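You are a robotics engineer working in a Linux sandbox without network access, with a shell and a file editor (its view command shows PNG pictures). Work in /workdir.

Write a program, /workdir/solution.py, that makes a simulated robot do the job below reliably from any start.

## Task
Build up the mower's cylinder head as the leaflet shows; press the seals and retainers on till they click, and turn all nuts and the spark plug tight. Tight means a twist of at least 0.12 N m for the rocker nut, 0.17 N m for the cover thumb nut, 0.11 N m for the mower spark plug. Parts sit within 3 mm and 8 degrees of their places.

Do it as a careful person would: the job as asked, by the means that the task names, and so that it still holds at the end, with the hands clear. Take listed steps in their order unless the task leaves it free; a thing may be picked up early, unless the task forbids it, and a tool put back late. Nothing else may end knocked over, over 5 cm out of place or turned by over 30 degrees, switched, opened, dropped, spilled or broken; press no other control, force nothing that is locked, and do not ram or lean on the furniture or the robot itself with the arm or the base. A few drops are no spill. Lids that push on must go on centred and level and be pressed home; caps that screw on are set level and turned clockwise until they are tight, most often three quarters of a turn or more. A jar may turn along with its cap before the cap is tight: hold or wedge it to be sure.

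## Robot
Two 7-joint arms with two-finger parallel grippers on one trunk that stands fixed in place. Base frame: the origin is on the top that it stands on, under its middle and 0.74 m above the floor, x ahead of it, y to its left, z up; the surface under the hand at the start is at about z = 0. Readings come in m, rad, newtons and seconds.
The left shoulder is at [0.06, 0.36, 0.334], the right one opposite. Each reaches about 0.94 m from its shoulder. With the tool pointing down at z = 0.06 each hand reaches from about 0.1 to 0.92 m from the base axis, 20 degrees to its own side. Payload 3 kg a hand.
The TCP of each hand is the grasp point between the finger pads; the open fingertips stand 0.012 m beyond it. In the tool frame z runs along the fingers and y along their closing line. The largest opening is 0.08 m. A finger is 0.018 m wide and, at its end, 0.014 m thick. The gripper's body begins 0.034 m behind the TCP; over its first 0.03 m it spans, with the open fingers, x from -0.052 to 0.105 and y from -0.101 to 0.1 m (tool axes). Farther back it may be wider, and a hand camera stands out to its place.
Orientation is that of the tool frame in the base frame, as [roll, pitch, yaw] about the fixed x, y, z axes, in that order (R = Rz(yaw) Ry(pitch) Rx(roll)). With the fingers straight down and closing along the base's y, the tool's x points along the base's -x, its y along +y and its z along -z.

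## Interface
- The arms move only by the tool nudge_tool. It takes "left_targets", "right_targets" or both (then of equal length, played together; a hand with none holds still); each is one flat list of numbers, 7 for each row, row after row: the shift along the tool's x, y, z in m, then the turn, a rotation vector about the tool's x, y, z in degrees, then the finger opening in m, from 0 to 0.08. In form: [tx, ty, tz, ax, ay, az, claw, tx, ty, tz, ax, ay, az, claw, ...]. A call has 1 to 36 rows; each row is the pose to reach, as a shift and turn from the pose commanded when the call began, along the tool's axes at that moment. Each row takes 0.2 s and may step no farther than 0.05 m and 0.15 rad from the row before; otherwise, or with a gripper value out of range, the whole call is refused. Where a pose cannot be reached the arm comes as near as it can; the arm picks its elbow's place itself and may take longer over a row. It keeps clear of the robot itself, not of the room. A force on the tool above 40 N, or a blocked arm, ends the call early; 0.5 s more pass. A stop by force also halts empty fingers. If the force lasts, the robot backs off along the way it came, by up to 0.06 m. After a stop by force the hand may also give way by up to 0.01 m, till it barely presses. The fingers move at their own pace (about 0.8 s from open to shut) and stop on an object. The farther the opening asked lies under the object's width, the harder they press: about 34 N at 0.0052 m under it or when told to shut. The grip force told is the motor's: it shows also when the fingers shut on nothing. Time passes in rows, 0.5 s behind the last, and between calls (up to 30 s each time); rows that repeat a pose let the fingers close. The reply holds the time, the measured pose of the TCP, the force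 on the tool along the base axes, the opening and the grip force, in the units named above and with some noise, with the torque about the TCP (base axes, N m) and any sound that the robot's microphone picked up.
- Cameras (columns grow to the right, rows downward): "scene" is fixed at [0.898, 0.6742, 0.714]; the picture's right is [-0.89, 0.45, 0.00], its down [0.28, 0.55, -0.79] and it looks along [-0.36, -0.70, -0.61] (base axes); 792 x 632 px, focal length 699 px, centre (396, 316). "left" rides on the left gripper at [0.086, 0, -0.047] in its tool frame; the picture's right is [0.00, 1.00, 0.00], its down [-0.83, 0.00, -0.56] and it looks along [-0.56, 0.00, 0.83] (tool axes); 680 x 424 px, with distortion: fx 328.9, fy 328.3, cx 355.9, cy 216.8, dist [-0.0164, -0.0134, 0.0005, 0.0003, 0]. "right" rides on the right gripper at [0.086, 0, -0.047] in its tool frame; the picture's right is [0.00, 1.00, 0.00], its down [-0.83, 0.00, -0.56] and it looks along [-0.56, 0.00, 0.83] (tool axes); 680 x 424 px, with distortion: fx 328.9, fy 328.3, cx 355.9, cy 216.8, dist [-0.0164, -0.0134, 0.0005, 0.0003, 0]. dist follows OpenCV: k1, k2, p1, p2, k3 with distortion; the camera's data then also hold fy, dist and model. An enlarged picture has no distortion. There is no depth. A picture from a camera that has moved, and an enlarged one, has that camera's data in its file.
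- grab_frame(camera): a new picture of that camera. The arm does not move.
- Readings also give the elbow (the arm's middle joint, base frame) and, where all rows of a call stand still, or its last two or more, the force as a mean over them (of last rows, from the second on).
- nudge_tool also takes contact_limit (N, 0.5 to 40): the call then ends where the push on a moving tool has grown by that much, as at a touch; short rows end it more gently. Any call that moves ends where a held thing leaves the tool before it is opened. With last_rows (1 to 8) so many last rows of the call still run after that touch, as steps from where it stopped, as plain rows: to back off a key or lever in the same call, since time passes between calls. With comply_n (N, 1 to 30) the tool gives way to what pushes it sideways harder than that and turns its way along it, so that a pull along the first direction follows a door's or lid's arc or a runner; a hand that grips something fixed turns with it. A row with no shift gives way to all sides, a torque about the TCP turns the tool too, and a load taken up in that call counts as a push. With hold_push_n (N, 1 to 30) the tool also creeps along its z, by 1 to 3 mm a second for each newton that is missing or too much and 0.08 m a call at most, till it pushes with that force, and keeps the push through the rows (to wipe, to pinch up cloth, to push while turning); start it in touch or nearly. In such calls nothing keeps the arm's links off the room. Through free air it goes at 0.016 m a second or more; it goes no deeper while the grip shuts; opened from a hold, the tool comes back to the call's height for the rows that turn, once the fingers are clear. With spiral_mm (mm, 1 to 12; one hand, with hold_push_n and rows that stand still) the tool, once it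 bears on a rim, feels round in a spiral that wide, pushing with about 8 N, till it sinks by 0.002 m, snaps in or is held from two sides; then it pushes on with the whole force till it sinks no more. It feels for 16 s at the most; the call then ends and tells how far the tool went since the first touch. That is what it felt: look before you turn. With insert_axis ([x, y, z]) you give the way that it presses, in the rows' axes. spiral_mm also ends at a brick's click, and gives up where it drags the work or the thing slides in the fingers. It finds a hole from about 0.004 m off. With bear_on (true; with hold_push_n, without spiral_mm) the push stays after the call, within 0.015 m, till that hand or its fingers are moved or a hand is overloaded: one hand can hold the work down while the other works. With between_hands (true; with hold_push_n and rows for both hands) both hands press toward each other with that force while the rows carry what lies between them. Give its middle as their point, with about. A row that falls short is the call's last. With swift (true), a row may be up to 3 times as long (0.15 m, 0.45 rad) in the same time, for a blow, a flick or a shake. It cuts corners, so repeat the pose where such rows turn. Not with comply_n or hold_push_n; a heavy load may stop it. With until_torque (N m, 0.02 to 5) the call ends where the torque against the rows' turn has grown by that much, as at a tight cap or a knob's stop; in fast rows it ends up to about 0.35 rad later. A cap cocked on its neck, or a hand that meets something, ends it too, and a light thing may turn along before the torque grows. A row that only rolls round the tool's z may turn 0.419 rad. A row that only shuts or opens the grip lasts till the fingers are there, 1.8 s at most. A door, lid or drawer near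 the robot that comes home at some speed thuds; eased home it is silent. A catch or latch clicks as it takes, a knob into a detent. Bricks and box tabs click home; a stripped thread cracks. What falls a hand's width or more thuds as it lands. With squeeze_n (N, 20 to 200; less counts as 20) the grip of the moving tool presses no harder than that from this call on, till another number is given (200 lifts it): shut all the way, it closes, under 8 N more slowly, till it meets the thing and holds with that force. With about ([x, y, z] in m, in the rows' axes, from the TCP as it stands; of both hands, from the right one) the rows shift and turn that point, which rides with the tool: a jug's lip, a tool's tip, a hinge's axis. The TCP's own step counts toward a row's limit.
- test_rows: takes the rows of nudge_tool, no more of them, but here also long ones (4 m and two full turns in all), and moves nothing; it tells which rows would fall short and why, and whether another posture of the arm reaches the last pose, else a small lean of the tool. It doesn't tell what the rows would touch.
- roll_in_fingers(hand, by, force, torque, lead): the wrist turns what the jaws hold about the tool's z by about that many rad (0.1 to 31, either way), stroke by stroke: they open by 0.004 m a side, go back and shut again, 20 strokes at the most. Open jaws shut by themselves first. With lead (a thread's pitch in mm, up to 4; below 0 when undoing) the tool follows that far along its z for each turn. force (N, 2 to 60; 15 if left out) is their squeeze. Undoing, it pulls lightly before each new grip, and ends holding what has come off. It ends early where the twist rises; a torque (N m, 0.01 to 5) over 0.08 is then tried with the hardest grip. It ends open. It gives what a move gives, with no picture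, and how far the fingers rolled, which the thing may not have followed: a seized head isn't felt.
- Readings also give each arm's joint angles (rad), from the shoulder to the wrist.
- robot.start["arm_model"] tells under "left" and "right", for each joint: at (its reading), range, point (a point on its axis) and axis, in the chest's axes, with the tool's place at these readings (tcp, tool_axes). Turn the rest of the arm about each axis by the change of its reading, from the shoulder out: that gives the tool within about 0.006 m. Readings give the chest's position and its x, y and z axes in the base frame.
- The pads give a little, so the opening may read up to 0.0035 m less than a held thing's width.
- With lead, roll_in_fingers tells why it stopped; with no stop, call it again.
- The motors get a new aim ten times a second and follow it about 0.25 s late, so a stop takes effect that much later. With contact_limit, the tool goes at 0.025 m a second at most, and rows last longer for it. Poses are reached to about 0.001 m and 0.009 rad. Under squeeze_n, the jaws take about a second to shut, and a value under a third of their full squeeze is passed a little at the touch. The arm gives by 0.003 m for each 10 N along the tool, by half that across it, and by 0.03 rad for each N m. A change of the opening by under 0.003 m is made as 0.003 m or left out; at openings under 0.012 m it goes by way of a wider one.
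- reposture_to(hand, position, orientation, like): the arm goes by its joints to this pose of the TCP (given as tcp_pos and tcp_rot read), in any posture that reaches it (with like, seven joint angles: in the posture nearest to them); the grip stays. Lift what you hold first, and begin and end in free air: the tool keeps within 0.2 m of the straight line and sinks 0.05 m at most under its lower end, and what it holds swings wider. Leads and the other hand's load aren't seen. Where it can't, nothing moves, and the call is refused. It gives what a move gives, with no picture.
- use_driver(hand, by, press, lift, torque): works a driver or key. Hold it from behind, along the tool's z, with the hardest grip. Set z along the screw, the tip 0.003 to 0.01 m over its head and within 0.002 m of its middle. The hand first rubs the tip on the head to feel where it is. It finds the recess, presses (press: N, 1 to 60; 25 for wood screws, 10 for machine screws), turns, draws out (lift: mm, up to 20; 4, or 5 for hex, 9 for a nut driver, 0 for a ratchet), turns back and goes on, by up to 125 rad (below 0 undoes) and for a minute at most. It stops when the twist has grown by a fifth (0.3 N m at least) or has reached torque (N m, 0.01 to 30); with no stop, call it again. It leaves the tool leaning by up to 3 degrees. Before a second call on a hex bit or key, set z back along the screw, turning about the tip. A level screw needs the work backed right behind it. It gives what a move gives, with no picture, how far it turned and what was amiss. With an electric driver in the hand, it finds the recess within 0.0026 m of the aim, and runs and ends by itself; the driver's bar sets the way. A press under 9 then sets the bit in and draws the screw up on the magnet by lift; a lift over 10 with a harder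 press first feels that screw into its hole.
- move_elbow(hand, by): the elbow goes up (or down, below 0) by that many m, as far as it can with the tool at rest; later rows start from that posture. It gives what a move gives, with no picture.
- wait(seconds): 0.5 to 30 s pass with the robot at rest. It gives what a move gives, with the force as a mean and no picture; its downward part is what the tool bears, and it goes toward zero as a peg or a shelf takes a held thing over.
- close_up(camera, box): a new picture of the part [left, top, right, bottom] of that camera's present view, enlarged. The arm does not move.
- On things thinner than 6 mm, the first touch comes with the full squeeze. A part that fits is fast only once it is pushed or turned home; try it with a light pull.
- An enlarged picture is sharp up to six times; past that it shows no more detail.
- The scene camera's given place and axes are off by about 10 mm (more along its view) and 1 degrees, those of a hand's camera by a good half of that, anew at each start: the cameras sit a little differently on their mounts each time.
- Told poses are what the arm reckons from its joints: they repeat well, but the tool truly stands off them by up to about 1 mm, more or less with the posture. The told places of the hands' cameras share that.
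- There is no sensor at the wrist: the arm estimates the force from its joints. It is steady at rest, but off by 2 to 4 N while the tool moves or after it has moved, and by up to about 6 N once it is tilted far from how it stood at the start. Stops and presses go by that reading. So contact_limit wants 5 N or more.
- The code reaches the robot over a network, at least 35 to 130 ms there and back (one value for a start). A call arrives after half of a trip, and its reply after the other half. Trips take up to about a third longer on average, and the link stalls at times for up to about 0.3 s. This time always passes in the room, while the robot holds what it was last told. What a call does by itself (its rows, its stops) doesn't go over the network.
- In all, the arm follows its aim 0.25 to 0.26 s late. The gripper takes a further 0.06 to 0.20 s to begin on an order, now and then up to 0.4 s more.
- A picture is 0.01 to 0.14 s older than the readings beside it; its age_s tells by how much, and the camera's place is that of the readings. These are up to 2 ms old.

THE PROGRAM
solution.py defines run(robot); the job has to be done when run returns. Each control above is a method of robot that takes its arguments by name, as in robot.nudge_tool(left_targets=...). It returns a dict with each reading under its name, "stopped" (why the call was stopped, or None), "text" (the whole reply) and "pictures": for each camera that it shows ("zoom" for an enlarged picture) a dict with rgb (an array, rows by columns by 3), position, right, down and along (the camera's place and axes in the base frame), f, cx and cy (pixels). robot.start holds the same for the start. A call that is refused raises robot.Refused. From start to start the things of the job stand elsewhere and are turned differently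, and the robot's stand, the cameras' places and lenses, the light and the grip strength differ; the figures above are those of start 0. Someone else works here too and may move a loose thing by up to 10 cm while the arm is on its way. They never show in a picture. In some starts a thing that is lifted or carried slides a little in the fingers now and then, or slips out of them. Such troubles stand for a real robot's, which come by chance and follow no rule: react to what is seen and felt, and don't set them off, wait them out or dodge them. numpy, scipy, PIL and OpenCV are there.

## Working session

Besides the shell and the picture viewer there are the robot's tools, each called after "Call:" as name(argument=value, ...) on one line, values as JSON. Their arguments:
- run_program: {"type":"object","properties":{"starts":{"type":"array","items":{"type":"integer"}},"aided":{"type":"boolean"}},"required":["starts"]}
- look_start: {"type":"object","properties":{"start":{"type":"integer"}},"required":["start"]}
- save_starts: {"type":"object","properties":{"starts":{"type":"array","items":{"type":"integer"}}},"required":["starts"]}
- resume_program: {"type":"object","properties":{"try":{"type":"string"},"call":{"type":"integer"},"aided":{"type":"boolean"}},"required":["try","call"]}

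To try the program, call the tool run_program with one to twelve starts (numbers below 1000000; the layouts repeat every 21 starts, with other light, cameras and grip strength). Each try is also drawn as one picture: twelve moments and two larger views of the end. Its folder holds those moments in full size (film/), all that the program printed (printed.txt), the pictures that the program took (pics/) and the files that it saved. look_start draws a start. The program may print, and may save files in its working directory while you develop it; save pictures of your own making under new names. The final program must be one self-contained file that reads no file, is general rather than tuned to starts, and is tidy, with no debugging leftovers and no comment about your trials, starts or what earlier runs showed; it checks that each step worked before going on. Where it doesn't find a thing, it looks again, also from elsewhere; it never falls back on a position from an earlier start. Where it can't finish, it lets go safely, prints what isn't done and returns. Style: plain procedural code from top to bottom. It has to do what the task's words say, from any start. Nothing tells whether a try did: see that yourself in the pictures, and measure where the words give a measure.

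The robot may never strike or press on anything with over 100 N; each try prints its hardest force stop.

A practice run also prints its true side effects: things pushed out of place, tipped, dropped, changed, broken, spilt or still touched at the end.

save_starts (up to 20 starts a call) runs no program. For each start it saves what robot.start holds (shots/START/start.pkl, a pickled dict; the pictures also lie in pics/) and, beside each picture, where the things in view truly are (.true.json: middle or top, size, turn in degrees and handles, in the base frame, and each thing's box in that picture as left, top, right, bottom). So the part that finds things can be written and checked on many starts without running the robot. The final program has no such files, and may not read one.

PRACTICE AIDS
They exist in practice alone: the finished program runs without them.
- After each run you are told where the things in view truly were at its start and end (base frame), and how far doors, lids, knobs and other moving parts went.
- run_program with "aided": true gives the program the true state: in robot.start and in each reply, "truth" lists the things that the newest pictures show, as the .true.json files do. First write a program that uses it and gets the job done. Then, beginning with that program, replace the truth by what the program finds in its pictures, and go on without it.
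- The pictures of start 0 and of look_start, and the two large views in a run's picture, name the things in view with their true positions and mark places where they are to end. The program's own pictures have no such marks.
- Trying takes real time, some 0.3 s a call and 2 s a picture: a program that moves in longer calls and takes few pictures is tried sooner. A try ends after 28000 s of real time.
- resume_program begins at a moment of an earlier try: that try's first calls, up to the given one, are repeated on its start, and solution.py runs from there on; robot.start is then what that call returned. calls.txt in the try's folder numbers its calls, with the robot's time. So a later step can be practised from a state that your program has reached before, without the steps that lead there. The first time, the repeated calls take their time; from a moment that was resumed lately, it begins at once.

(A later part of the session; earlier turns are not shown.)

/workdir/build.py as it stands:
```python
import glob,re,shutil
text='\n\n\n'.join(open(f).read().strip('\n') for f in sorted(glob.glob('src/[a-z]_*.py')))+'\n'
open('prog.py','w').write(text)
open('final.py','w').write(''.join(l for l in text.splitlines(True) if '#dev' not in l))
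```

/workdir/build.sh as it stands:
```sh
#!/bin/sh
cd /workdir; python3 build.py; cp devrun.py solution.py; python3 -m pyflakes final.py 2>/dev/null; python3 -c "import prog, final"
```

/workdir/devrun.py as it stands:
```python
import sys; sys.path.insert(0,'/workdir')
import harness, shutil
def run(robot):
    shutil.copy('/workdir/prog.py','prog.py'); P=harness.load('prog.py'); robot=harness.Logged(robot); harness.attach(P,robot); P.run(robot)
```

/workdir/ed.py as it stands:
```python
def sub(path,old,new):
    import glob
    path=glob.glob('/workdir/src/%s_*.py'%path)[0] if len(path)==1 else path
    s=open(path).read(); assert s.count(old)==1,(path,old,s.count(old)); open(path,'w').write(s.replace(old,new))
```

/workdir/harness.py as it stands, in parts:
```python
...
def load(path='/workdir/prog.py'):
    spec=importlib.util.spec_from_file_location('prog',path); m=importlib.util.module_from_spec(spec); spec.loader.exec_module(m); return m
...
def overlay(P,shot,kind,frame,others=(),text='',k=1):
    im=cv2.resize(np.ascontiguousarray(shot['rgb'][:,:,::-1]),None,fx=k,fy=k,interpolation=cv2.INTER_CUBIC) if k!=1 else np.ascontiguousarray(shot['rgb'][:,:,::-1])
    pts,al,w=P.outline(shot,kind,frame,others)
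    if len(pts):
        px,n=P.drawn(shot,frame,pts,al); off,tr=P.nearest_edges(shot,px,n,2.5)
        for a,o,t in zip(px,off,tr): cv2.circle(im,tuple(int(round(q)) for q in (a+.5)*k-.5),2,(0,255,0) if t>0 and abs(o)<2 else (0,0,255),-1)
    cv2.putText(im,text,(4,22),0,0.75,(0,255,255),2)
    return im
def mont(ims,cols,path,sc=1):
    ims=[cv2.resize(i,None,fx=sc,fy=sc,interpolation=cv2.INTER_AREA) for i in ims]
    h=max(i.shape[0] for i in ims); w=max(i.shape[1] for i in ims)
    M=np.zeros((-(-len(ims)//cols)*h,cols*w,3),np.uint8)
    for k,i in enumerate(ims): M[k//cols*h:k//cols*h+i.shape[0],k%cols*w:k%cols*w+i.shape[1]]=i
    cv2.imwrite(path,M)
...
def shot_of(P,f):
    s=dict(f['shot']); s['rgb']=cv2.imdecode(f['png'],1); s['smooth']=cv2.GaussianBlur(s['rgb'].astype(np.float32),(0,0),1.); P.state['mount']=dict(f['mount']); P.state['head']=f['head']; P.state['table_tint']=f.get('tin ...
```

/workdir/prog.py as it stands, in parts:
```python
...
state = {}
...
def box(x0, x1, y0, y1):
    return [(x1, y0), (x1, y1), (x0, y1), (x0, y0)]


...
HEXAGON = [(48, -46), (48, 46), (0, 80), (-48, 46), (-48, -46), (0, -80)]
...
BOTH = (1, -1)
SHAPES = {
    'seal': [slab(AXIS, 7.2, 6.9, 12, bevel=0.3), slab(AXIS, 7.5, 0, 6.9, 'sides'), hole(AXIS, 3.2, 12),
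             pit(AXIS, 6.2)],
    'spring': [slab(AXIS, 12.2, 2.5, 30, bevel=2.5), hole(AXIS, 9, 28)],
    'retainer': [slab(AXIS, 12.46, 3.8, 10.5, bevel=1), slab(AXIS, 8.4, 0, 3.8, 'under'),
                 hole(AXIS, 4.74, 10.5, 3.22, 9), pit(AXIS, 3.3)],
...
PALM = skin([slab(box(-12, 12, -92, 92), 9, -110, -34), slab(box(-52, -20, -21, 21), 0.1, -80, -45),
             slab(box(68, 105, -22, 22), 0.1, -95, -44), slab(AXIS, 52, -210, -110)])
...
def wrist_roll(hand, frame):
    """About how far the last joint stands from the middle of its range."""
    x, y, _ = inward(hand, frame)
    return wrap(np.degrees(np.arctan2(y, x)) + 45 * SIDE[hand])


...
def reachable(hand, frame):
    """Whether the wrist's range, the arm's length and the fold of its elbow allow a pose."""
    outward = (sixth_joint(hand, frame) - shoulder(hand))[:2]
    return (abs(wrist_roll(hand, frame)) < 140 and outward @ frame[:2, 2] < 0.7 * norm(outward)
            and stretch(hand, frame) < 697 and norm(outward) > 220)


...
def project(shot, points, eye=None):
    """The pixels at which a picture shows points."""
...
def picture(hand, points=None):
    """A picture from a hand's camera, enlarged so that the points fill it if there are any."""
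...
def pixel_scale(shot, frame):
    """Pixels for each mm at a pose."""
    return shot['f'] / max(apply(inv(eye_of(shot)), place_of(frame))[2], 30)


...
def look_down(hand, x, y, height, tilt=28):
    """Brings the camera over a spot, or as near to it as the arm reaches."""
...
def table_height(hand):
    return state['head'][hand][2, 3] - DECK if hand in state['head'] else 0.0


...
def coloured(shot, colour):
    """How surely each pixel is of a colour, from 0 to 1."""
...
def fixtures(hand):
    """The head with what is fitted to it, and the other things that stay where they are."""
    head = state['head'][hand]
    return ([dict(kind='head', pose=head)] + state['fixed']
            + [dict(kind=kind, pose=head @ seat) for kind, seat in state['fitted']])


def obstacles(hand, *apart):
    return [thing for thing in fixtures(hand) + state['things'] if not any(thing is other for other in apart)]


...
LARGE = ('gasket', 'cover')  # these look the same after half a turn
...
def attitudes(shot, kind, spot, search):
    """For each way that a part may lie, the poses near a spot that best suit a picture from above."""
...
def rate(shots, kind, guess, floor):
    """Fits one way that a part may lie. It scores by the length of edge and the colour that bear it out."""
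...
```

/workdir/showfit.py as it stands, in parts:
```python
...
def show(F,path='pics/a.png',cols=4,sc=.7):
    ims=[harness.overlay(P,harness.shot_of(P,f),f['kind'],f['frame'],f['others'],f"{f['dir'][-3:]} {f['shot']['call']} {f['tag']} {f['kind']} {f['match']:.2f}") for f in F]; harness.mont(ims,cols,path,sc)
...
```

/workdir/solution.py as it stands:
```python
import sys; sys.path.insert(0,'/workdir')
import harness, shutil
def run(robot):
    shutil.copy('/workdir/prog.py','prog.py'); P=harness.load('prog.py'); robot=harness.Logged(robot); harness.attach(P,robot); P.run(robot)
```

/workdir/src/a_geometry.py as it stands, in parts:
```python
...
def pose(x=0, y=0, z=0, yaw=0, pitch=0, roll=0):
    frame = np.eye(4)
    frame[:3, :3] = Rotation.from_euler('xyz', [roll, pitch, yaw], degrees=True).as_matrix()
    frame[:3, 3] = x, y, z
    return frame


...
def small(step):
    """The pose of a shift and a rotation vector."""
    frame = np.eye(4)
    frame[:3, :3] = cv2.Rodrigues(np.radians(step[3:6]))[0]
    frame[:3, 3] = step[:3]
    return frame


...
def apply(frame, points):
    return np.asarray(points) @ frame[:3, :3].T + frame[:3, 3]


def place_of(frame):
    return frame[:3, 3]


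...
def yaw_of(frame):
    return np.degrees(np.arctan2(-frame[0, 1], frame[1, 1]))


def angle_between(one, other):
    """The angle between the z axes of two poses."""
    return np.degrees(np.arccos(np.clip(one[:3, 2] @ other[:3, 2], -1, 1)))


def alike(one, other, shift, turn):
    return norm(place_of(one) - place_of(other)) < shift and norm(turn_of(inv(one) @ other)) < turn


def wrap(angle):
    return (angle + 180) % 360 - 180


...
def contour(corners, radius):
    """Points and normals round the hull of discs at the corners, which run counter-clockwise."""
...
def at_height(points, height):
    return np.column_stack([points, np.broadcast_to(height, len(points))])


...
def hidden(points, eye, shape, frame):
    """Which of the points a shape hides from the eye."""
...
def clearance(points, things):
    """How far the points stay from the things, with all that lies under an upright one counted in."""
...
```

```bash
cd /workdir && cat > e2.py <<'E'
from ed import sub
sub('a','''def slab(corners, radius, bottom, top, edges='outline', bevel=0.0, flat=False):
    """An upright convex prism; a flat one has a plain top on which things may come to lie.
''','''def slab(corners, radius, bottom, top, edges='outline', bevel=0.0, flat=None):
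    """An upright convex prism. flat is the colour of its top, if things may come to lie on that.
''')
sub('a',"0, 40, 'top', flat=True)","0, 40, 'top', flat='warm')")
sub('a',"0, 5, 'none', flat=True)","0, 5, 'none', flat='warm')")
sub('a',"-10, 0, 'top', flat=True)","-10, 0, 'top', flat='neutral')")
sub('a',"-76, 'none', flat=True)","-76, 'none', flat='neutral')")
sub('e',"0.1, -1, 0, flat=True)  # measured from the head","""0.1, -1, 0, flat='table')  # measured from the head

# Spots on the large parts, by the colour that they show.
FLANGE = at_height(np.vstack([contour(HEXAGON, 6)[0][::4], [(x, 53 * s) for x in (-30, 0, 30) for s in BOTH]]), 3)
MARKS = {'gasket': {'warm': FLANGE},
         'cover': {'neutral': np.vstack([FLANGE[::2], at_height(box(-42, 42, -40, 40) * 2, [40] * 4 + [70] * 4)]),
                   'warm': at_height(box(-5, 5, -5, 5), 96)}}""")
sub('e','''    return thing['pose'][2, 2] < 0.85
''','''    return thing['pose'][2, 2] < 0.85 and thing['kind'] not in LARGE
''')
sub('e','''def bare_faces(shot, things):
    """For each pixel the height of the flat face that it should show, or nan at and near all else."""''',
'''def bare_faces(shot, things, unless=None):
    """For each pixel the height of the flat face that it should show, unless of some colour; else nan."""''')
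sub('e',"        if piece.get('flat'):","        if piece.get('flat') not in (None, unless):")
sub('e','''def side_views(hand, spot):
    """Two tool poses from which the camera has a slanting view of a spot."""
    things, target, views = obstacles(hand), spot[None] + [0, 0, 8], []
    options = [aim(hand, spot, 330, yaw, 0) for yaw in range(-180, 180, 20)]
    for view in sorted(options, key=lambda view: abs(wrist_roll(hand, view))):
        eye = place_of(view @ state['mount'][hand])
        if (len(views) < 2 and reachable(hand, view) and clearance(apply(view, PALM), things) > 25
                and all(abs(wrap(yaw_of(view) - yaw_of(other))) > 70 for other in views)
                and not any(hidden(target, eye, SHAPES[t['kind']], t['pose'])[0] for t in fixtures(hand))):
            views.append(view)
    return views
''','''def coverage(evidence, blur, turns, places):
    """How well the marks of a part lie on their colours, for each of many poses."""
    total = 0
    for shot, marks, signs, scale in evidence:
        pixels = project(shot, np.einsum('nij,kj->nki', turns.as_matrix(), marks) + places[:, None])
        soft = cv2.GaussianBlur(signs, (0, 0), blur * scale)
        total += cv2.remap(soft, pixels.astype(np.float32), None, cv2.INTER_LINEAR).mean(1) * len(marks) ** 0.5
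    return total


def leanings(shots, kind, spot):
    """The poses near a spot, at any lean and height, in which a large part best explains the pictures."""
    things = [thing for thing in obstacles(shots[0]['hand']) if thing['kind'] != kind]
    evidence = [(shot, marks, (2 * coloured(shot, colour) - 1) * ~np.isnan(bare_faces(shot, things, colour)),
                 pixel_scale(shot, pose(*spot))) for shot in shots for colour, marks in MARKS[kind].items()]
    dice = np.random.default_rng(0)
    turns = Rotation.from_euler('zxz', dice.uniform([0, 0, 0], [180, 70, 360], (30000, 3)), degrees=True)
    places = spot + dice.uniform([-170, -170, 0], [170, 170, 150], (30000, 3))
    best = np.argsort(-coverage(evidence, 12, turns, places))[:150]
    for step in np.geomspace(16, 1, 16):
        changes = dice.normal(0, step, (150 * 30, 6)) * (np.arange(150 * 30) % 30 > 0)[:, None]
        turns = Rotation.from_rotvec(changes[:, 3:] * 0.7, degrees=True) * turns[best.repeat(30)]
        places = places[best.repeat(30)] + changes[:, :3]
        places[:, 2] = np.maximum(places[:, 2], spot[2] - (turns.as_matrix()[:, 2] @ FLANGE.T).min(1))
        scores = coverage(evidence, 1 + step / 2, turns, places)
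        best = scores.reshape(150, 30).argmax(1) + 30 * np.arange(150)
    guesses = []
    for index in sorted(best, key=lambda index: -scores[index]):
        frame = small([*places[index], *turns[index].as_rotvec(degrees=True)])
        if not any(alike(frame, other @ pose(yaw=yaw), 8, 8) for other in guesses for yaw in (0, 180)):
            guesses.append(frame)
    return guesses[:6]


def side_views(hand, spot, reach):
    """Two tool poses from which the camera has a slanting view of a spot, a free one if possible."""
    options, views = [], []
    for view in (aim(hand, spot, reach, yaw, 0) for yaw in range(-180, 180, 20)):
        eye = place_of(view @ state['mount'][hand])
        blocked = any(hidden(spot[None] + [0, 0, 8], eye, SHAPES[t['kind']], t['pose'])[0] for t in fixtures(hand))
        if reachable(hand, view) and clearance(apply(view, PALM), obstacles(hand)) > 25:
            options.append((abs(wrist_roll(hand, view)) + 360 * blocked, view))
    for _, view in sorted(options, key=lambda option: option[0]):
        if all(abs(wrap(yaw_of(view) - yaw_of(other))) > 70 for other in views):
            views.append(view)
    return views[:2]
''')
sub('e','''    spread = (2, 2, 0.3 * leeway, leeway, leeway / 3, 6 * (leeway > 1))
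''','''    spread = (3, 3, 3, 5, 5, 5) if kind in LARGE else (2, 2, 0.3 * leeway, leeway, leeway / 3, 6 * (leeway > 1))
''')
sub('e',"- 0.05 * np.clip(abs(afloat) - 1.2, 0, 3)","- 0.05 * np.clip(abs(afloat) - 1.2, 0, 3) * (kind not in LARGE)")
sub('e','''    search = 10 + 0.4 * size
    if kind in LARGE:
        search, spot = size, np.array([*spot[:2], table_height(hand)])''','''    search, reach = 10 + 0.4 * size, 330
    if kind in LARGE:
        search, reach, spot = size, 430, np.array([*spot[:2], table_height(hand)])''')
sub('e',"    look_down(hand, *spot[:2], 330)\n    shots = [picture(hand, region)]\n    guesses = attitudes(shots[0], kind, spot, search)\n    for view in side_views(hand, spot):",
"    look_down(hand, *spot[:2], reach)\n    shots = [picture(hand, region)]\n    for view in side_views(hand, spot, reach):")
sub('e',"    rated = [rate(shots, kind, guess, spot[2]) for guess in guesses]\n","    guesses = attitudes(shots[0], kind, spot, search) + (leanings(shots, kind, spot) if kind in LARGE else [])\n    rated = [rate(shots, kind, guess, spot[2]) for guess in guesses]\n")
E
python3 e2.py && ./build.sh; cat > t40.py <<'E'
import harness,pickle,numpy as np,cv2,sys,time,re
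P=harness.load(); S=P.state; P.note=P.seen=lambda *a:0
L=pickle.load(open('L34.pkl','rb'))
ims=[]
idx=list(map(int,sys.argv[1:])) or range(len(L))
for i in idx:
    g=L[i]; kind=g[0]['kind']
    shots=[harness.shot_of(P,f) for f in g]
    O=g[0]['others']; S.update(fixed=[o for o in O if o['kind']!='head'],things=[],fitted=[])
    log=open(g[0]['dir']+'/log.txt').read()
    tr=[l.split('0.0]')[-1] for l in log.split('\n') if ' examine ' in l and int(l.split()[0])==g[-1]['shot']['call']][:1]
    spot=g[0]['frame'][:3,3].copy(); spot[2]=P.table_height(shots[0]['hand'])
    t=time.time(); G=P.leanings(shots,kind,spot); t1=time.time()-t
    R=[]; M=[]
    P.note=lambda *a:M.append(a[2])
    for q in G: R.append(P.rate(shots,kind,q,spot[2]))
    k=int(np.argmax([r[0] for r in R])); sc,b=R[k]
    mid=P.apply(b['pose'],[0,0,2 if kind=='gasket' else 48.5])
    print(i,kind,len(g),'%.1fs'%t1,'rank',k,'score %.0f'%sc,'match %.2f'%M[k],mid.round(),'yaw %.0f tilt %.0f'%(P.yaw_of(b['pose'])%180,P.angle_between(b['pose'],P.pose())),tr[0][4:-2] if tr else '',np.round(M,2),flush=True)
    if len(idx)<13:
        for s in shots[:2]: ims.append(harness.overlay(P,s,kind,b['pose'],O,str(i)))
if ims: harness.mont(ims,4,'pics/a.png',0.6)
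E
python3 t40.py
```

```text
0 gasket 1 1.5s rank 4 score -4 match 0.44 [ 307. -386.   79.] yaw 43 tilt 108 [317, -375, 18], 111.0, 0, [16, 20]) [0.4  0.4  0.38 0.43 0.44 0.35]
1 gasket 2 2.0s rank 5 score -22 match 0.00 [ 189. -226.  150.] yaw 147 tilt 17 [317, -375, 18], 111.0, 0, [16, 20]) [0.24 0.07 0.41 0.34 0.21 0.  ]
2 gasket 3 2.8s rank 5 score -10 match 0.00 [268. -81. 147.] yaw 120 tilt 36 [401, -246, 18], 96.0, 0, [16, 20]) [0.2  0.2  0.16 0.26 0.04 0.  ]
3 gasket 3 2.8s rank 5 score -71 match 0.22 [ 233. -177.  100.] yaw 163 tilt 39 [401, -246, 18], 96.0, 0, [16, 20]) [0.35 0.24 0.2  0.16 0.24 0.22]
4 gasket 3 2.8s rank 2 score -337 match 0.36 [ 383. -255.   56.] yaw 6 tilt 44 [401, -246, 18], 96.0, 0, [16, 20]) [0.31 0.31 0.36 0.22 0.27 0.27]
5 gasket 3 2.7s rank 5 score -47 match 0.06 [247. -89. 106.] yaw 154 tilt 47 [401, -246, 18], 96.0, 0, [16, 20]) [0.32 0.32 0.3  0.2  0.22 0.06]
6 gasket 3 2.9s rank 5 score -74 match 0.30 [ 216. -110.  145.] yaw 51 tilt 24 [404, -245, 18], 96.0, 0, [16, 20]) [0.25 0.24 0.3  0.26 0.25 0.3 ]
7 gasket 3 2.7s rank 4 score -10 match 0.00 [295. -79. 147.] yaw 120 tilt 36 [404, -245, 18], 96.0, 0, [16, 20]) [0.29 0.23 0.28 0.27 0.   0.  ]
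8 gasket 3 2.7s rank 5 score -0 match 0.00 [238. -84. 145.] yaw 14 tilt 50 [404, -245, 18], 96.0, 0, [16, 20]) [0.36 0.14 0.2  0.26 0.19 0.  ]
9 gasket 2 2.0s rank 5 score -26 match 0.57 [ 172. -241.   92.] yaw 92 tilt 50 [394, -313, 18], 85.0, 0, [16, 20]) [0.34 0.29 0.29 0.36 0.26 0.57]
10 gasket 3 2.7s rank 0 score 0 match 0.61 [ 390. -313.   21.] yaw 176 tilt 14 [394, -313, 18], 85.0, 0, [16, 20]) [0.61 0.29 0.26 0.   0.12 0.25]
11 cover 3 2.4s rank 0 score 1005 match 0.97 [ 605. -335.   50.] yaw 178 tilt 0 [605, -334, 49], 88.0, 0, [0, 97]) [0.97 0.57 0.35 0.27 0.33 0.33]
12 cover 3 2.4s rank 0 score 964 match 0.93 [ 605. -384.   50.] yaw 169 tilt 0 [604, -385, 49], 79.0, 0, [0, 97]) [0.93 0.27 0.25 0.3  0.26 0.26]
13 cover 3 2.5s rank 2 score -220 match 0.28 [ 589. -226.  103.] yaw 32 tilt 57 [568, -258, 49], 90.0, 0, [0, 97]) [0.28 0.2  0.28 0.24 0.39 0.17]
14 cover 3 2.5s rank 0 score 1033 match 0.96 [ 567. -258.   50.] yaw 0 tilt 1 [568, -258, 49], 90.0, 0, [0, 97]) [0.96 0.5  0.41 0.29 0.28 0.21]
15 cover 3 2.4s rank 3 score 871 match 0.88 [ 568. -258.   50.] yaw 0 tilt 1 [568, -258, 49], 90.0, 0, [0, 97]) [0.88 0.88 0.54 0.88 0.37 0.27]
16 cover 3 2.3s rank 1 score 1006 match 0.96 [ 604. -410.   49.] yaw 0 tilt 0 [605, -411, 49], 90.0, 0, [0, 97]) [0.96 0.96 0.32 0.27 0.3  0.23]
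17 gasket 3 2.7s rank 0 score 1299 match 0.85 [ 410. -164.   12.] yaw 179 tilt 6 [411, -164, 12], 89.0, 6, [0, 25]) [0.85 0.11 0.   0.   0.11 0.07]
18 gasket 3 2.8s rank 2 score -13 match 0.00 [270. -97. 146.] yaw 120 tilt 36 [411, -164, 12], 89.0, 6, [0, 25]) [0.38 0.07 0.   0.12 0.18 0.09]
19 gasket 3 2.8s rank 0 score 1399 match 0.87 [ 411. -163.   12.] yaw 179 tilt 6 [411, -163, 12], 89.0, 6, [0, 24]) [0.87 0.17 0.09 0.   0.15 0.35]
20 gasket 3 2.7s rank 2 score -17 match 0.28 [ 257. -101.  117.] yaw 152 tilt 57 [411, -163, 12], 89.0, 6, [0, 24]) [0.42 0.31 0.28 0.2  0.32 0.28]
21 gasket 3 2.6s rank 0 score 1500 match 0.90 [ 411. -163.   12.] yaw 179 tilt 6 [411, -163, 12], 89.0, 6, [0, 24]) [0.9  0.28 0.   0.27 0.26 0.39]
22 gasket 3 2.6s rank 1 score -0 match 0.00 [258.   2. 148.] yaw 168 tilt 25 [411, -163, 12], 89.0, 6, [0, 24]) [0.01 0.   0.   0.   0.   0.  ]
23 cover 3 2.3s rank 0 score 1100 match 0.95 [ 605. -385.   49.] yaw 25 tilt 0 [605, -384, 49], 115.0, 0, [0, 97]) [0.95 0.48 0.16 0.12 0.17 0.25]
24 cover 3 2.4s rank 0 score 947 match 0.95 [ 604. -384.   49.] yaw 171 tilt 0 [604, -384, 49], 81.0, 0, [0, 97]) [0.95 0.95 0.45 0.33 0.25 0.28]
25 cover 3 2.3s rank 0 score 1039 match 0.96 [ 606. -435.   49.] yaw 169 tilt 0 [606, -435, 49], 79.0, 0, [0, 97]) [0.96 0.31 0.48 0.25 0.29 0.23]
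26 gasket 3 2.9s rank 0 score 1944 match 0.93 [ 410. -170.   18.] yaw 0 tilt 1 [410, -170, 18], 90.0, 0, [16, 20]) [0.93 0.39 0.18 0.29 0.2  0.32]
27 gasket 3 2.8s rank 2 score -13 match 0.00 [243. -10. 136.] yaw 113 tilt 54 [412, -170, 18], 90.0, 0, [16, 20]) [0.31 0.19 0.   0.27 0.23 0.25]
28 cover 3 2.4s rank 0 score 1011 match 0.95 [ 606. -285.   49.] yaw 163 tilt 0 [606, -285, 49], 72.0, 0, [0, 97]) [0.95 0.31 0.23 0.26 0.31 0.3 ]
29 gasket 3 2.8s rank 0 score -366 match 0.23 [ 340. -197.   76.] yaw 102 tilt 78 [400, -247, 18], 96.0, 0, [16, 20]) [0.23 0.33 0.33 0.25 0.28 0.29]
30 gasket 3 2.7s rank 4 score -0 match 0.00 [ 238. -197.  127.] yaw 178 tilt 60 [400, -247, 18], 96.0, 0, [16, 20]) [0.33 0.35 0.22 0.3  0.   0.36]
31 cover 3 2.3s rank 2 score 984 match 0.94 [ 586. -368.   50.] yaw 175 tilt 0 [585, -368, 49], 85.0, 0, [0, 97]) [0.94 0.94 0.94 0.52 0.94 0.28]
32 cover 3 2.4s rank 0 score 1000 match 0.95 [ 586. -368.   50.] yaw 175 tilt 0 [585, -368, 49], 85.0, 0, [0, 97]) [0.95 0.53 0.94 0.42 0.27 0.37]
33 gasket 3 2.7s rank 0 score 0 match 0.47 [417. -22.  78.] yaw 161 tilt 59 [414, -54, 104], 90.0, 0, [102, 106]) [0.47 0.58 0.3  0.26 0.65 0.32]
34 gasket 3 2.8s rank 1 score 1358 match 0.93 [414. -54. 104.] yaw 0 tilt 0 [414, -54, 104], 90.0, 0, [102, 106]) [0.51 0.93 0.41 0.68 0.66 0.54]
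35 gasket 3 2.9s rank 0 score 0 match 0.48 [430. -16.  83.] yaw 176 tilt 49 [414, -54, 104], 90.0, 0, [102, 106]) [0.48 0.39 0.38 0.48 0.64 0.36]
36 gasket 1 1.3s rank 3 score 560 match 0.99 [414. -54. 105.] yaw 0 tilt 2 [414, -54, 104], 90.0, 0, [102, 106]) [0.38 0.97 0.58 0.99 0.83 0.97]
37 gasket 1 1.2s rank 2 score 548 match 0.92 [415. -54. 104.] yaw 0 tilt 1 [414, -54, 104], 90.0, 0, [102, 106]) [0.35 0.35 0.92 0.46 0.47 0.92]
38 gasket 3 2.9s rank 0 score -33 match 0.41 [ 366. -106.  168.] yaw 13 tilt 76 [414, -54, 104], 90.0, 0, [102, 106]) [0.41 0.29 0.06 0.29 0.31 0.12]
39 gasket 3 2.6s rank 1 score -78 match 0.29 [ 378. -124.  162.] yaw 153 tilt 66 [414, -54, 104], 90.0, 0, [102, 106]) [0.28 0.29 0.29 0.22 0.27 0.14]
40 gasket 1 1.2s rank 3 score 547 match 0.93 [414. -53. 103.] yaw 0 tilt 1 [414, -54, 104], 90.0, 0, [102, 106]) [0.62 0.66 0.68 0.93 0.55 0.7 ]
41 gasket 1 1.2s rank 2 score 525 match 0.94 [414. -52. 104.] yaw 0 tilt 2 [414, -54, 104], 90.0, 0, [102, 106]) [0.87 0.91 0.94 0.82 0.59 0.22]
42 gasket 1 1.3s rank 4 score 586 match 0.95 [414. -53. 103.] yaw 0 tilt 1 [414, -54, 104], 90.0, 0, [102, 106]) [0.66 0.63 0.93 0.9  0.95 0.68]
43 gasket 1 1.2s rank 0 score 548 match 0.92 [414. -53. 105.] yaw 1 tilt 2 [414, -54, 104], 90.0, 0, [102, 106]) [0.92 0.61 0.89 0.68 0.67 0.53]
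44 gasket 1 1.3s rank 4 score 463 match 0.85 [413. -54. 105.] yaw 1 tilt 7 [414, -54, 104], 90.0, 0, [102, 106]) [0.18 0.45 0.61 0.83 0.85 0.62]
45 gasket 1 1.1s rank 2 score 542 match 0.92 [414. -53. 103.] yaw 0 tilt 1 [414, -54, 104], 90.0, 0, [102, 106]) [0.33 0.59 0.92 0.9  0.63 0.38]
46 gasket 1 1.2s rank 4 score 494 match 0.91 [414. -51. 105.] yaw 180 tilt 4 [414, -54, 104], 90.0, 0, [102, 106]) [0.48 0.17 0.8  0.84 0.91 0.63]
47 cover 3 2.2s rank 0 score 1065 match 0.97 [ 605. -335.   49.] yaw 178 tilt 0 [605, -336, 49], 88.0, 0, [0, 97]) [0.97 0.52 0.97 0.37 0.27 0.23]
48 cover 3 2.2s rank 0 score 1046 match 0.94 [ 612. -405.   49.] yaw 14 tilt 0 [613, -405, 49], 104.0, 0, [0, 97]) [0.94 0.34 0.46 0.24 0.24 0.3 ]
49 cover 3 2.1s rank 0 score 1010 match 0.94 [ 612. -405.   49.] yaw 14 tilt 0 [613, -405, 49], 104.0, 0, [0, 97]) [0.94 0.54 0.26 0.26 0.34 0.22]
50 cover 3 2.3s rank 0 score 1034 match 0.96 [ 605. -385.   49.] yaw 179 tilt 0 [605, -386, 49], 89.0, 0, [0, 97]) [0.96 0.5  0.21 0.27 0.19 0.24]
51 cover 3 2.1s rank 0 score 1110 match 0.95 [ 605. -385.   49.] yaw 25 tilt 0 [604, -385, 49], 115.0, 0, [0, 97]) [0.95 0.25 0.31 0.35 0.29 0.3 ]
52 cover 3 2.2s rank 2 score 1059 match 0.98 [ 606. -385.   49.] yaw 169 tilt 0 [605, -385, 49], 79.0, 0, [0, 97]) [0.98 0.98 0.98 0.29 0.25 0.36]
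53 gasket 3 2.6s rank 0 score 1599 match 0.93 [ 397. -164.   65.] yaw 37 tilt 36 [397, -164, 64], 127.0, 37, [-2, 130]) [0.93 0.93 0.55 0.42 0.31 0.32]
54 gasket 3 2.7s rank 5 score -69 match 0.29 [226.  46. 131.] yaw 100 tilt 57 [397, -164, 64], 127.0, 37, [-2, 130]) [0.23 0.27 0.4  0.23 0.18 0.29]
55 gasket 3 2.9s rank 5 score 21 match 0.88 [250.  76. 153.] yaw 140 tilt 35 [397, -164, 64], 127.0, 37, [-2, 130]) [0.27 0.2  0.4  0.4  0.   0.88]
56 gasket 2 2.1s rank 0 score 1101 match 0.94 [ 397. -164.   65.] yaw 37 tilt 36 [397, -164, 64], 127.0, 37, [-2, 130]) [0.94 0.94 0.94 0.28 0.23 0.44]
57 gasket 3 2.8s rank 0 score 1585 match 0.93 [ 397. -163.   65.] yaw 37 tilt 36 [397, -164, 64], 127.0, 37, [-2, 130]) [0.93 0.3  0.42 0.35 0.35 0.3 ]
58 gasket 3 2.7s rank 5 score -37 match 0.47 [241.  75. 119.] yaw 6 tilt 49 [397, -164, 64], 127.0, 37, [-2, 130]) [0.26 0.5  0.44 0.56 0.34 0.47]
59 gasket 3 2.7s rank 2 score -75 match 0.36 [235.  20. 139.] yaw 31 tilt 30 [397, -164, 64], 127.0, 37, [-2, 130]) [0.42 0.36 0.36 0.14 0.19 0.18]
60 gasket 1 1.3s rank 0 score 552 match 0.94 [ 397. -163.   65.] yaw 37 tilt 37 [397, -164, 64], 127.0, 37, [-2, 130]) [0.94 0.91 0.5  0.39 0.41 0.41]
61 gasket 3 2.7s rank 0 score 1622 match 0.94 [ 397. -163.   65.] yaw 37 tilt 36 [397, -164, 64], 127.0, 37, [-2, 130]) [0.94 0.57 0.53 0.29 0.22 0.23]
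62 gasket 3 2.8s rank 3 score -68 match 0.22 [230.  72. 149.] yaw 16 tilt 31 [397, -164, 64], 127.0, 37, [-2, 130]) [0.41 0.16 0.4  0.22 0.19 0.26]
63 gasket 1 1.4s rank 0 score 557 match 0.94 [ 397. -164.   64.] yaw 37 tilt 36 [397, -164, 64], 127.0, 37, [-2, 130]) [0.94 0.37 0.6  0.43 0.41 0.41]
64 gasket 3 2.9s rank 3 score -0 match 0.00 [247.  26. 147.] yaw 104 tilt 50 [397, -164, 64], 127.0, 37, [-2, 130]) [0.48 0.33 0.48 0.   0.53 0.44]
65 gasket 3 2.7s rank 0 score 1652 match 0.95 [ 397. -163.   65.] yaw 37 tilt 37 [397, -164, 64], 127.0, 37, [-2, 130]) [0.95 0.34 0.33 0.34 0.28 0.27]
66 gasket 3 2.8s rank 0 score 1558 match 0.93 [ 397. -163.   65.] yaw 37 tilt 36 [397, -164, 64], 127.0, 37, [-2, 130]) [0.93 0.93 0.59 0.39 0.34 0.32]
```

```bash
cd /workdir && python3 - <<'E'
from ed import sub
sub('e','''    evidence = [(shot, marks, (2 * coloured(shot, colour) - 1) * ~np.isnan(bare_faces(shot, things, colour)),
                 pixel_scale(shot, pose(*spot))) for shot in shots for colour, marks in MARKS[kind].items()]
''','''    evidence = [(shot, marks, coloured(shot, colour) * np.where(np.isnan(bare_faces(shot, things, colour)), 0.4, 1),
                 pixel_scale(shot, pose(*spot))) for shot in shots for colour, marks in MARKS[kind].items()]
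''')
E
./build.sh; python3 t40.py | cut -c1-170
```

```text
0 gasket 1 1.3s rank 1 score -0 match 0.45 [ 320. -380.   64.] yaw 42 tilt 53 [317, -375, 18], 111.0, 0, [16, 20]) [0.36 0.45 0.37 0.43 0.31 0.39]
1 gasket 2 2.1s rank 2 score 1315 match 0.94 [ 317. -376.   19.] yaw 20 tilt 2 [317, -375, 18], 111.0, 0, [16, 20]) [0.94 0.93 0.94 0.93 0.91 0.91]
2 gasket 3 2.9s rank 4 score 2061 match 0.97 [ 402. -246.   19.] yaw 6 tilt 1 [401, -246, 18], 96.0, 0, [16, 20]) [0.95 0.95 0.96 0.96 0.97 0.65]
3 gasket 3 2.8s rank 5 score 2015 match 0.95 [ 401. -246.   19.] yaw 6 tilt 1 [401, -246, 18], 96.0, 0, [16, 20]) [0.94 0.93 0.94 0.92 0.92 0.95]
4 gasket 3 2.7s rank 2 score 2153 match 0.99 [ 402. -246.   19.] yaw 6 tilt 0 [401, -246, 18], 96.0, 0, [16, 20]) [0.95 0.97 0.99 0.96 0.96 0.98]
5 gasket 3 3.1s rank 0 score 2105 match 0.98 [ 402. -246.   19.] yaw 6 tilt 1 [401, -246, 18], 96.0, 0, [16, 20]) [0.98 0.94 0.92 0.93 0.95 0.93]
6 gasket 3 3.0s rank 3 score 2144 match 0.99 [ 405. -245.   19.] yaw 6 tilt 0 [404, -245, 18], 96.0, 0, [16, 20]) [0.98 0.98 0.98 0.99 0.97 0.98]
7 gasket 3 2.9s rank 2 score 2105 match 0.98 [ 405. -245.   19.] yaw 6 tilt 1 [404, -245, 18], 96.0, 0, [16, 20]) [0.97 0.96 0.98 0.96 0.63 0.95]
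8 gasket 3 2.9s rank 3 score 2024 match 0.96 [ 405. -245.   19.] yaw 6 tilt 1 [404, -245, 18], 96.0, 0, [16, 20]) [0.92 0.94 0.64 0.96 0.93 0.92]
9 gasket 2 2.1s rank 0 score 1266 match 0.92 [ 393. -314.   19.] yaw 175 tilt 1 [394, -313, 18], 85.0, 0, [16, 20]) [0.92 0.92 0.91 0.92 0.74 0.91]
10 gasket 3 2.9s rank 3 score 2093 match 0.97 [ 394. -313.   19.] yaw 175 tilt 1 [394, -313, 18], 85.0, 0, [16, 20]) [0.91 0.94 0.95 0.97 0.59 0.9 ]
11 cover 3 3.1s rank 0 score 1063 match 0.98 [ 605. -335.   50.] yaw 178 tilt 0 [605, -334, 49], 88.0, 0, [0, 97]) [0.98 0.98 0.56 0.27 0.45 0.98]
12 cover 3 3.0s rank 0 score 964 match 0.93 [ 605. -384.   50.] yaw 169 tilt 0 [604, -385, 49], 79.0, 0, [0, 97]) [0.93 0.93 0.53 0.51 0.56 0.31]
13 cover 3 3.1s rank 3 score -180 match 0.34 [ 582. -198.   95.] yaw 146 tilt 46 [568, -258, 49], 90.0, 0, [0, 97]) [0.31 0.31 0.28 0.34 0.29 0.3 ]
14 cover 3 3.0s rank 5 score 1037 match 0.96 [ 567. -258.   49.] yaw 0 tilt 1 [568, -258, 49], 90.0, 0, [0, 97]) [0.96 0.96 0.96 0.51 0.53 0.96]
15 cover 3 2.8s rank 0 score 867 match 0.88 [ 568. -258.   50.] yaw 0 tilt 1 [568, -258, 49], 90.0, 0, [0, 97]) [0.88 0.88 0.54 0.87 0.42 0.35]
16 cover 3 2.7s rank 0 score 1006 match 0.96 [ 604. -410.   49.] yaw 0 tilt 0 [605, -411, 49], 90.0, 0, [0, 97]) [0.96 0.96 0.57 0.31 0.62 0.45]
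17 gasket 3 2.9s rank 3 score 1475 match 0.89 [ 410. -164.   13.] yaw 179 tilt 7 [411, -164, 12], 89.0, 6, [0, 25]) [0.85 0.87 0.84 0.89 0.83 0.86]
18 gasket 3 2.7s rank 5 score 1656 match 0.94 [ 410. -164.   12.] yaw 179 tilt 6 [411, -164, 12], 89.0, 6, [0, 25]) [0.87 0.87 0.88 0.87 0.61 0.94]
19 gasket 3 2.9s rank 2 score 1396 match 0.87 [ 411. -163.   13.] yaw 179 tilt 7 [411, -163, 12], 89.0, 6, [0, 24]) [0.87 0.85 0.87 0.87 0.87 0.51]
20 gasket 3 2.7s rank 1 score 1363 match 0.86 [ 411. -163.   12.] yaw 179 tilt 6 [411, -163, 12], 89.0, 6, [0, 24]) [0.85 0.86 0.86 0.86 0.62 0.71]
21 gasket 3 2.9s rank 4 score 1678 match 0.95 [ 411. -163.   13.] yaw 179 tilt 7 [411, -163, 12], 89.0, 6, [0, 24]) [0.9  0.91 0.9  0.9  0.95 0.8 ]
22 gasket 3 2.9s rank 4 score 1780 match 0.97 [ 411. -163.   13.] yaw 179 tilt 7 [411, -163, 12], 89.0, 6, [0, 24]) [0.95 0.9  0.9  0.94 0.97 0.94]
23 cover 3 3.0s rank 4 score 1108 match 0.95 [ 605. -385.   49.] yaw 25 tilt 0 [605, -384, 49], 115.0, 0, [0, 97]) [0.95 0.95 0.95 0.95 0.95 0.49]
24 cover 3 2.9s rank 0 score 947 match 0.95 [ 604. -384.   49.] yaw 171 tilt 0 [604, -384, 49], 81.0, 0, [0, 97]) [0.95 0.95 0.43 0.95 0.24 0.33]
25 cover 3 2.9s rank 2 score 1041 match 0.96 [ 606. -435.   49.] yaw 169 tilt 0 [606, -435, 49], 79.0, 0, [0, 97]) [0.96 0.95 0.96 0.51 0.51 0.31]
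26 gasket 3 2.8s rank 0 score 2063 match 0.96 [ 410. -171.   18.] yaw 0 tilt 1 [410, -170, 18], 90.0, 0, [16, 20]) [0.96 0.63 0.93 0.95 0.93 0.55]
27 gasket 3 2.9s rank 3 score 1980 match 0.94 [ 412. -171.   19.] yaw 0 tilt 1 [412, -170, 18], 90.0, 0, [16, 20]) [0.93 0.94 0.94 0.94 0.52 0.44]
28 cover 3 2.9s rank 1 score 1013 match 0.95 [ 606. -285.   49.] yaw 162 tilt 0 [606, -285, 49], 72.0, 0, [0, 97]) [0.95 0.95 0.52 0.95 0.95 0.54]
29 gasket 3 2.8s rank 5 score 1924 match 0.93 [ 400. -247.   18.] yaw 6 tilt 0 [400, -247, 18], 96.0, 0, [16, 20]) [0.91 0.9  0.49 0.89 0.72 0.93]
30 gasket 3 2.8s rank 4 score 2068 match 0.97 [ 400. -247.   20.] yaw 6 tilt 1 [400, -247, 18], 96.0, 0, [16, 20]) [0.94 0.63 0.92 0.95 0.97 0.73]
31 cover 3 2.9s rank 1 score 984 match 0.94 [ 586. -368.   50.] yaw 175 tilt 0 [585, -368, 49], 85.0, 0, [0, 97]) [0.94 0.94 0.5  0.94 0.55 0.94]
32 cover 3 2.9s rank 1 score 1000 match 0.95 [ 586. -368.   50.] yaw 175 tilt 0 [585, -368, 49], 85.0, 0, [0, 97]) [0.95 0.95 0.54 0.94 0.94 0.51]
33 gasket 3 3.1s rank 3 score -12 match 0.46 [424. -48.  68.] yaw 14 tilt 30 [414, -54, 104], 90.0, 0, [102, 106]) [0.41 0.39 0.4  0.46 0.45 0.39]
34 gasket 3 2.6s rank 3 score 1367 match 0.94 [414. -54. 104.] yaw 0 tilt 0 [414, -54, 104], 90.0, 0, [102, 106]) [0.4  0.55 0.45 0.94 0.39 0.37]
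35 gasket 3 2.8s rank 0 score 0 match 0.45 [421. -34.  69.] yaw 1 tilt 47 [414, -54, 104], 90.0, 0, [102, 106]) [0.45 0.53 0.38 0.37 0.43 0.32]
36 gasket 1 1.3s rank 3 score 559 match 0.99 [414. -54. 105.] yaw 0 tilt 1 [414, -54, 104], 90.0, 0, [102, 106]) [0.36 0.36 0.34 0.99 0.95 0.97]
37 gasket 1 1.4s rank 3 score 549 match 0.92 [415. -54. 104.] yaw 0 tilt 1 [414, -54, 104], 90.0, 0, [102, 106]) [0.61 0.7  0.38 0.92 0.63 0.83]
38 gasket 3 2.8s rank 3 score -112 match 0.42 [ 414. -280.   44.] yaw 90 tilt 28 [414, -54, 104], 90.0, 0, [102, 106]) [0.16 0.16 0.27 0.42 0.29 0.24]
39 gasket 3 2.7s rank 0 score -73 match 0.40 [ 398. -274.   26.] yaw 110 tilt 15 [414, -54, 104], 90.0, 0, [102, 106]) [0.4  0.41 0.31 0.24 0.23 0.27]
40 gasket 1 1.1s rank 0 score 482 match 0.88 [414. -54. 106.] yaw 180 tilt 2 [414, -54, 104], 90.0, 0, [102, 106]) [0.88 0.48 0.46 0.69 0.68 0.59]
41 gasket 1 1.1s rank 5 score 486 match 0.90 [413. -53. 104.] yaw 0 tilt 5 [414, -54, 104], 90.0, 0, [102, 106]) [0.46 0.16 0.57 0.44 0.66 0.9 ]
42 gasket 1 1.1s rank 0 score 490 match 0.88 [414. -53. 107.] yaw 0 tilt 4 [414, -54, 104], 90.0, 0, [102, 106]) [0.88 0.65 0.47 0.41 0.64 0.65]
43 gasket 1 1.1s rank 5 score 532 match 0.90 [414. -53. 104.] yaw 0 tilt 1 [414, -54, 104], 90.0, 0, [102, 106]) [0.38 0.34 0.56 0.42 0.63 0.9 ]
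44 gasket 1 1.3s rank 5 score 455 match 0.85 [416. -53. 105.] yaw 0 tilt 6 [414, -54, 104], 90.0, 0, [102, 106]) [0.18 0.3  0.32 0.48 0.66 0.85]
45 gasket 1 1.2s rank 1 score 488 match 0.88 [415. -53. 105.] yaw 0 tilt 1 [414, -54, 104], 90.0, 0, [102, 106]) [0.35 0.88 0.63 0.6  0.68 0.74]
46 gasket 1 1.3s rank 4 score 466 match 0.86 [414. -54. 103.] yaw 0 tilt 3 [414, -54, 104], 90.0, 0, [102, 106]) [0.08 0.18 0.69 0.64 0.86 0.83]
47 cover 3 2.4s rank 3 score 1065 match 0.97 [ 605. -335.   49.] yaw 178 tilt 0 [605, -336, 49], 88.0, 0, [0, 97]) [0.97 0.52 0.97 0.97 0.25 0.49]
48 cover 3 2.4s rank 5 score 1065 match 0.95 [ 612. -405.   49.] yaw 14 tilt 0 [613, -405, 49], 104.0, 0, [0, 97]) [0.94 0.94 0.94 0.94 0.48 0.95]
49 cover 3 2.4s rank 0 score 962 match 0.94 [ 612. -405.   49.] yaw 14 tilt 0 [613, -405, 49], 104.0, 0, [0, 97]) [0.94 0.91 0.91 0.54 0.91 0.29]
50 cover 3 2.4s rank 0 score 1034 match 0.96 [ 605. -385.   49.] yaw 179 tilt 0 [605, -386, 49], 89.0, 0, [0, 97]) [0.96 0.96 0.96 0.51 0.25 0.48]
51 cover 3 2.8s rank 5 score 1129 match 0.96 [ 605. -385.   49.] yaw 24 tilt 0 [604, -385, 49], 115.0, 0, [0, 97]) [0.95 0.95 0.95 0.51 0.49 0.96]
52 cover 3 2.8s rank 0 score 1059 match 0.98 [ 606. -385.   49.] yaw 169 tilt 0 [605, -385, 49], 79.0, 0, [0, 97]) [0.98 0.98 0.98 0.49 0.49 0.26]
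53 gasket 3 2.9s rank 0 score 1600 match 0.93 [ 397. -164.   65.] yaw 37 tilt 36 [397, -164, 64], 127.0, 37, [-2, 130]) [0.93 0.93 0.93 0.93 0.93 0.4 ]
54 gasket 3 2.8s rank 2 score -474 match 0.15 [419. 222.  74.] yaw 125 tilt 113 [397, -164, 64], 127.0, 37, [-2, 130]) [0.19 0.15 0.15 0.22 0.16 0.15]
55 gasket 3 2.6s rank 5 score -189 match 0.26 [394. 204.  90.] yaw 164 tilt 86 [397, -164, 64], 127.0, 37, [-2, 130]) [0.18 0.18 0.21 0.2  0.3  0.26]
56 gasket 2 1.9s rank 0 score 1104 match 0.94 [ 397. -164.   65.] yaw 37 tilt 36 [397, -164, 64], 127.0, 37, [-2, 130]) [0.94 0.94 0.94 0.94 0.94 0.24]
57 gasket 3 2.9s rank 3 score 1614 match 0.94 [ 397. -163.   65.] yaw 37 tilt 36 [397, -164, 64], 127.0, 37, [-2, 130]) [0.93 0.94 0.94 0.94 0.93 0.94]
58 gasket 3 2.8s rank 3 score -208 match 0.24 [397. 212.  92.] yaw 156 tilt 88 [397, -164, 64], 127.0, 37, [-2, 130]) [0.13 0.19 0.24 0.24 0.14 0.26]
59 gasket 3 2.8s rank 3 score -352 match 0.29 [385. 221.  77.] yaw 48 tilt 111 [397, -164, 64], 127.0, 37, [-2, 130]) [0.16 0.21 0.16 0.29 0.16 0.14]
60 gasket 1 1.3s rank 1 score 554 match 0.94 [ 397. -163.   65.] yaw 37 tilt 37 [397, -164, 64], 127.0, 37, [-2, 130]) [0.88 0.94 0.91 0.93 0.64 0.7 ]
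61 gasket 3 2.7s rank 0 score 1622 match 0.94 [ 397. -163.   65.] yaw 37 tilt 36 [397, -164, 64], 127.0, 37, [-2, 130]) [0.94 0.94 0.94 0.94 0.94 0.93]
62 gasket 3 2.8s rank 5 score -919 match 0.21 [384. 219.  77.] yaw 49 tilt 68 [397, -164, 64], 127.0, 37, [-2, 130]) [0.13 0.19 0.13 0.16 0.13 0.21]
63 gasket 1 1.4s rank 2 score 559 match 0.94 [ 397. -164.   65.] yaw 37 tilt 36 [397, -164, 64], 127.0, 37, [-2, 130]) [0.94 0.94 0.94 0.91 0.92 0.41]
64 gasket 3 2.8s rank 2 score -253 match 0.24 [391. 228.  79.] yaw 0 tilt 86 [397, -164, 64], 127.0, 37, [-2, 130]) [0.17 0.17 0.24 0.14 0.13 0.23]
65 gasket 3 3.0s rank 0 score 1659 match 0.95 [ 397. -163.   65.] yaw 37 tilt 37 [397, -164, 64], 127.0, 37, [-2, 130]) [0.95 0.95 0.68 0.65 0.68 0.27]
66 gasket 3 2.9s rank 0 score 1554 match 0.93 [ 397. -163.   65.] yaw 37 tilt 36 [397, -164, 64], 127.0, 37, [-2, 130]) [0.93 0.92 0.92 0.93 0.92 0.92]
```

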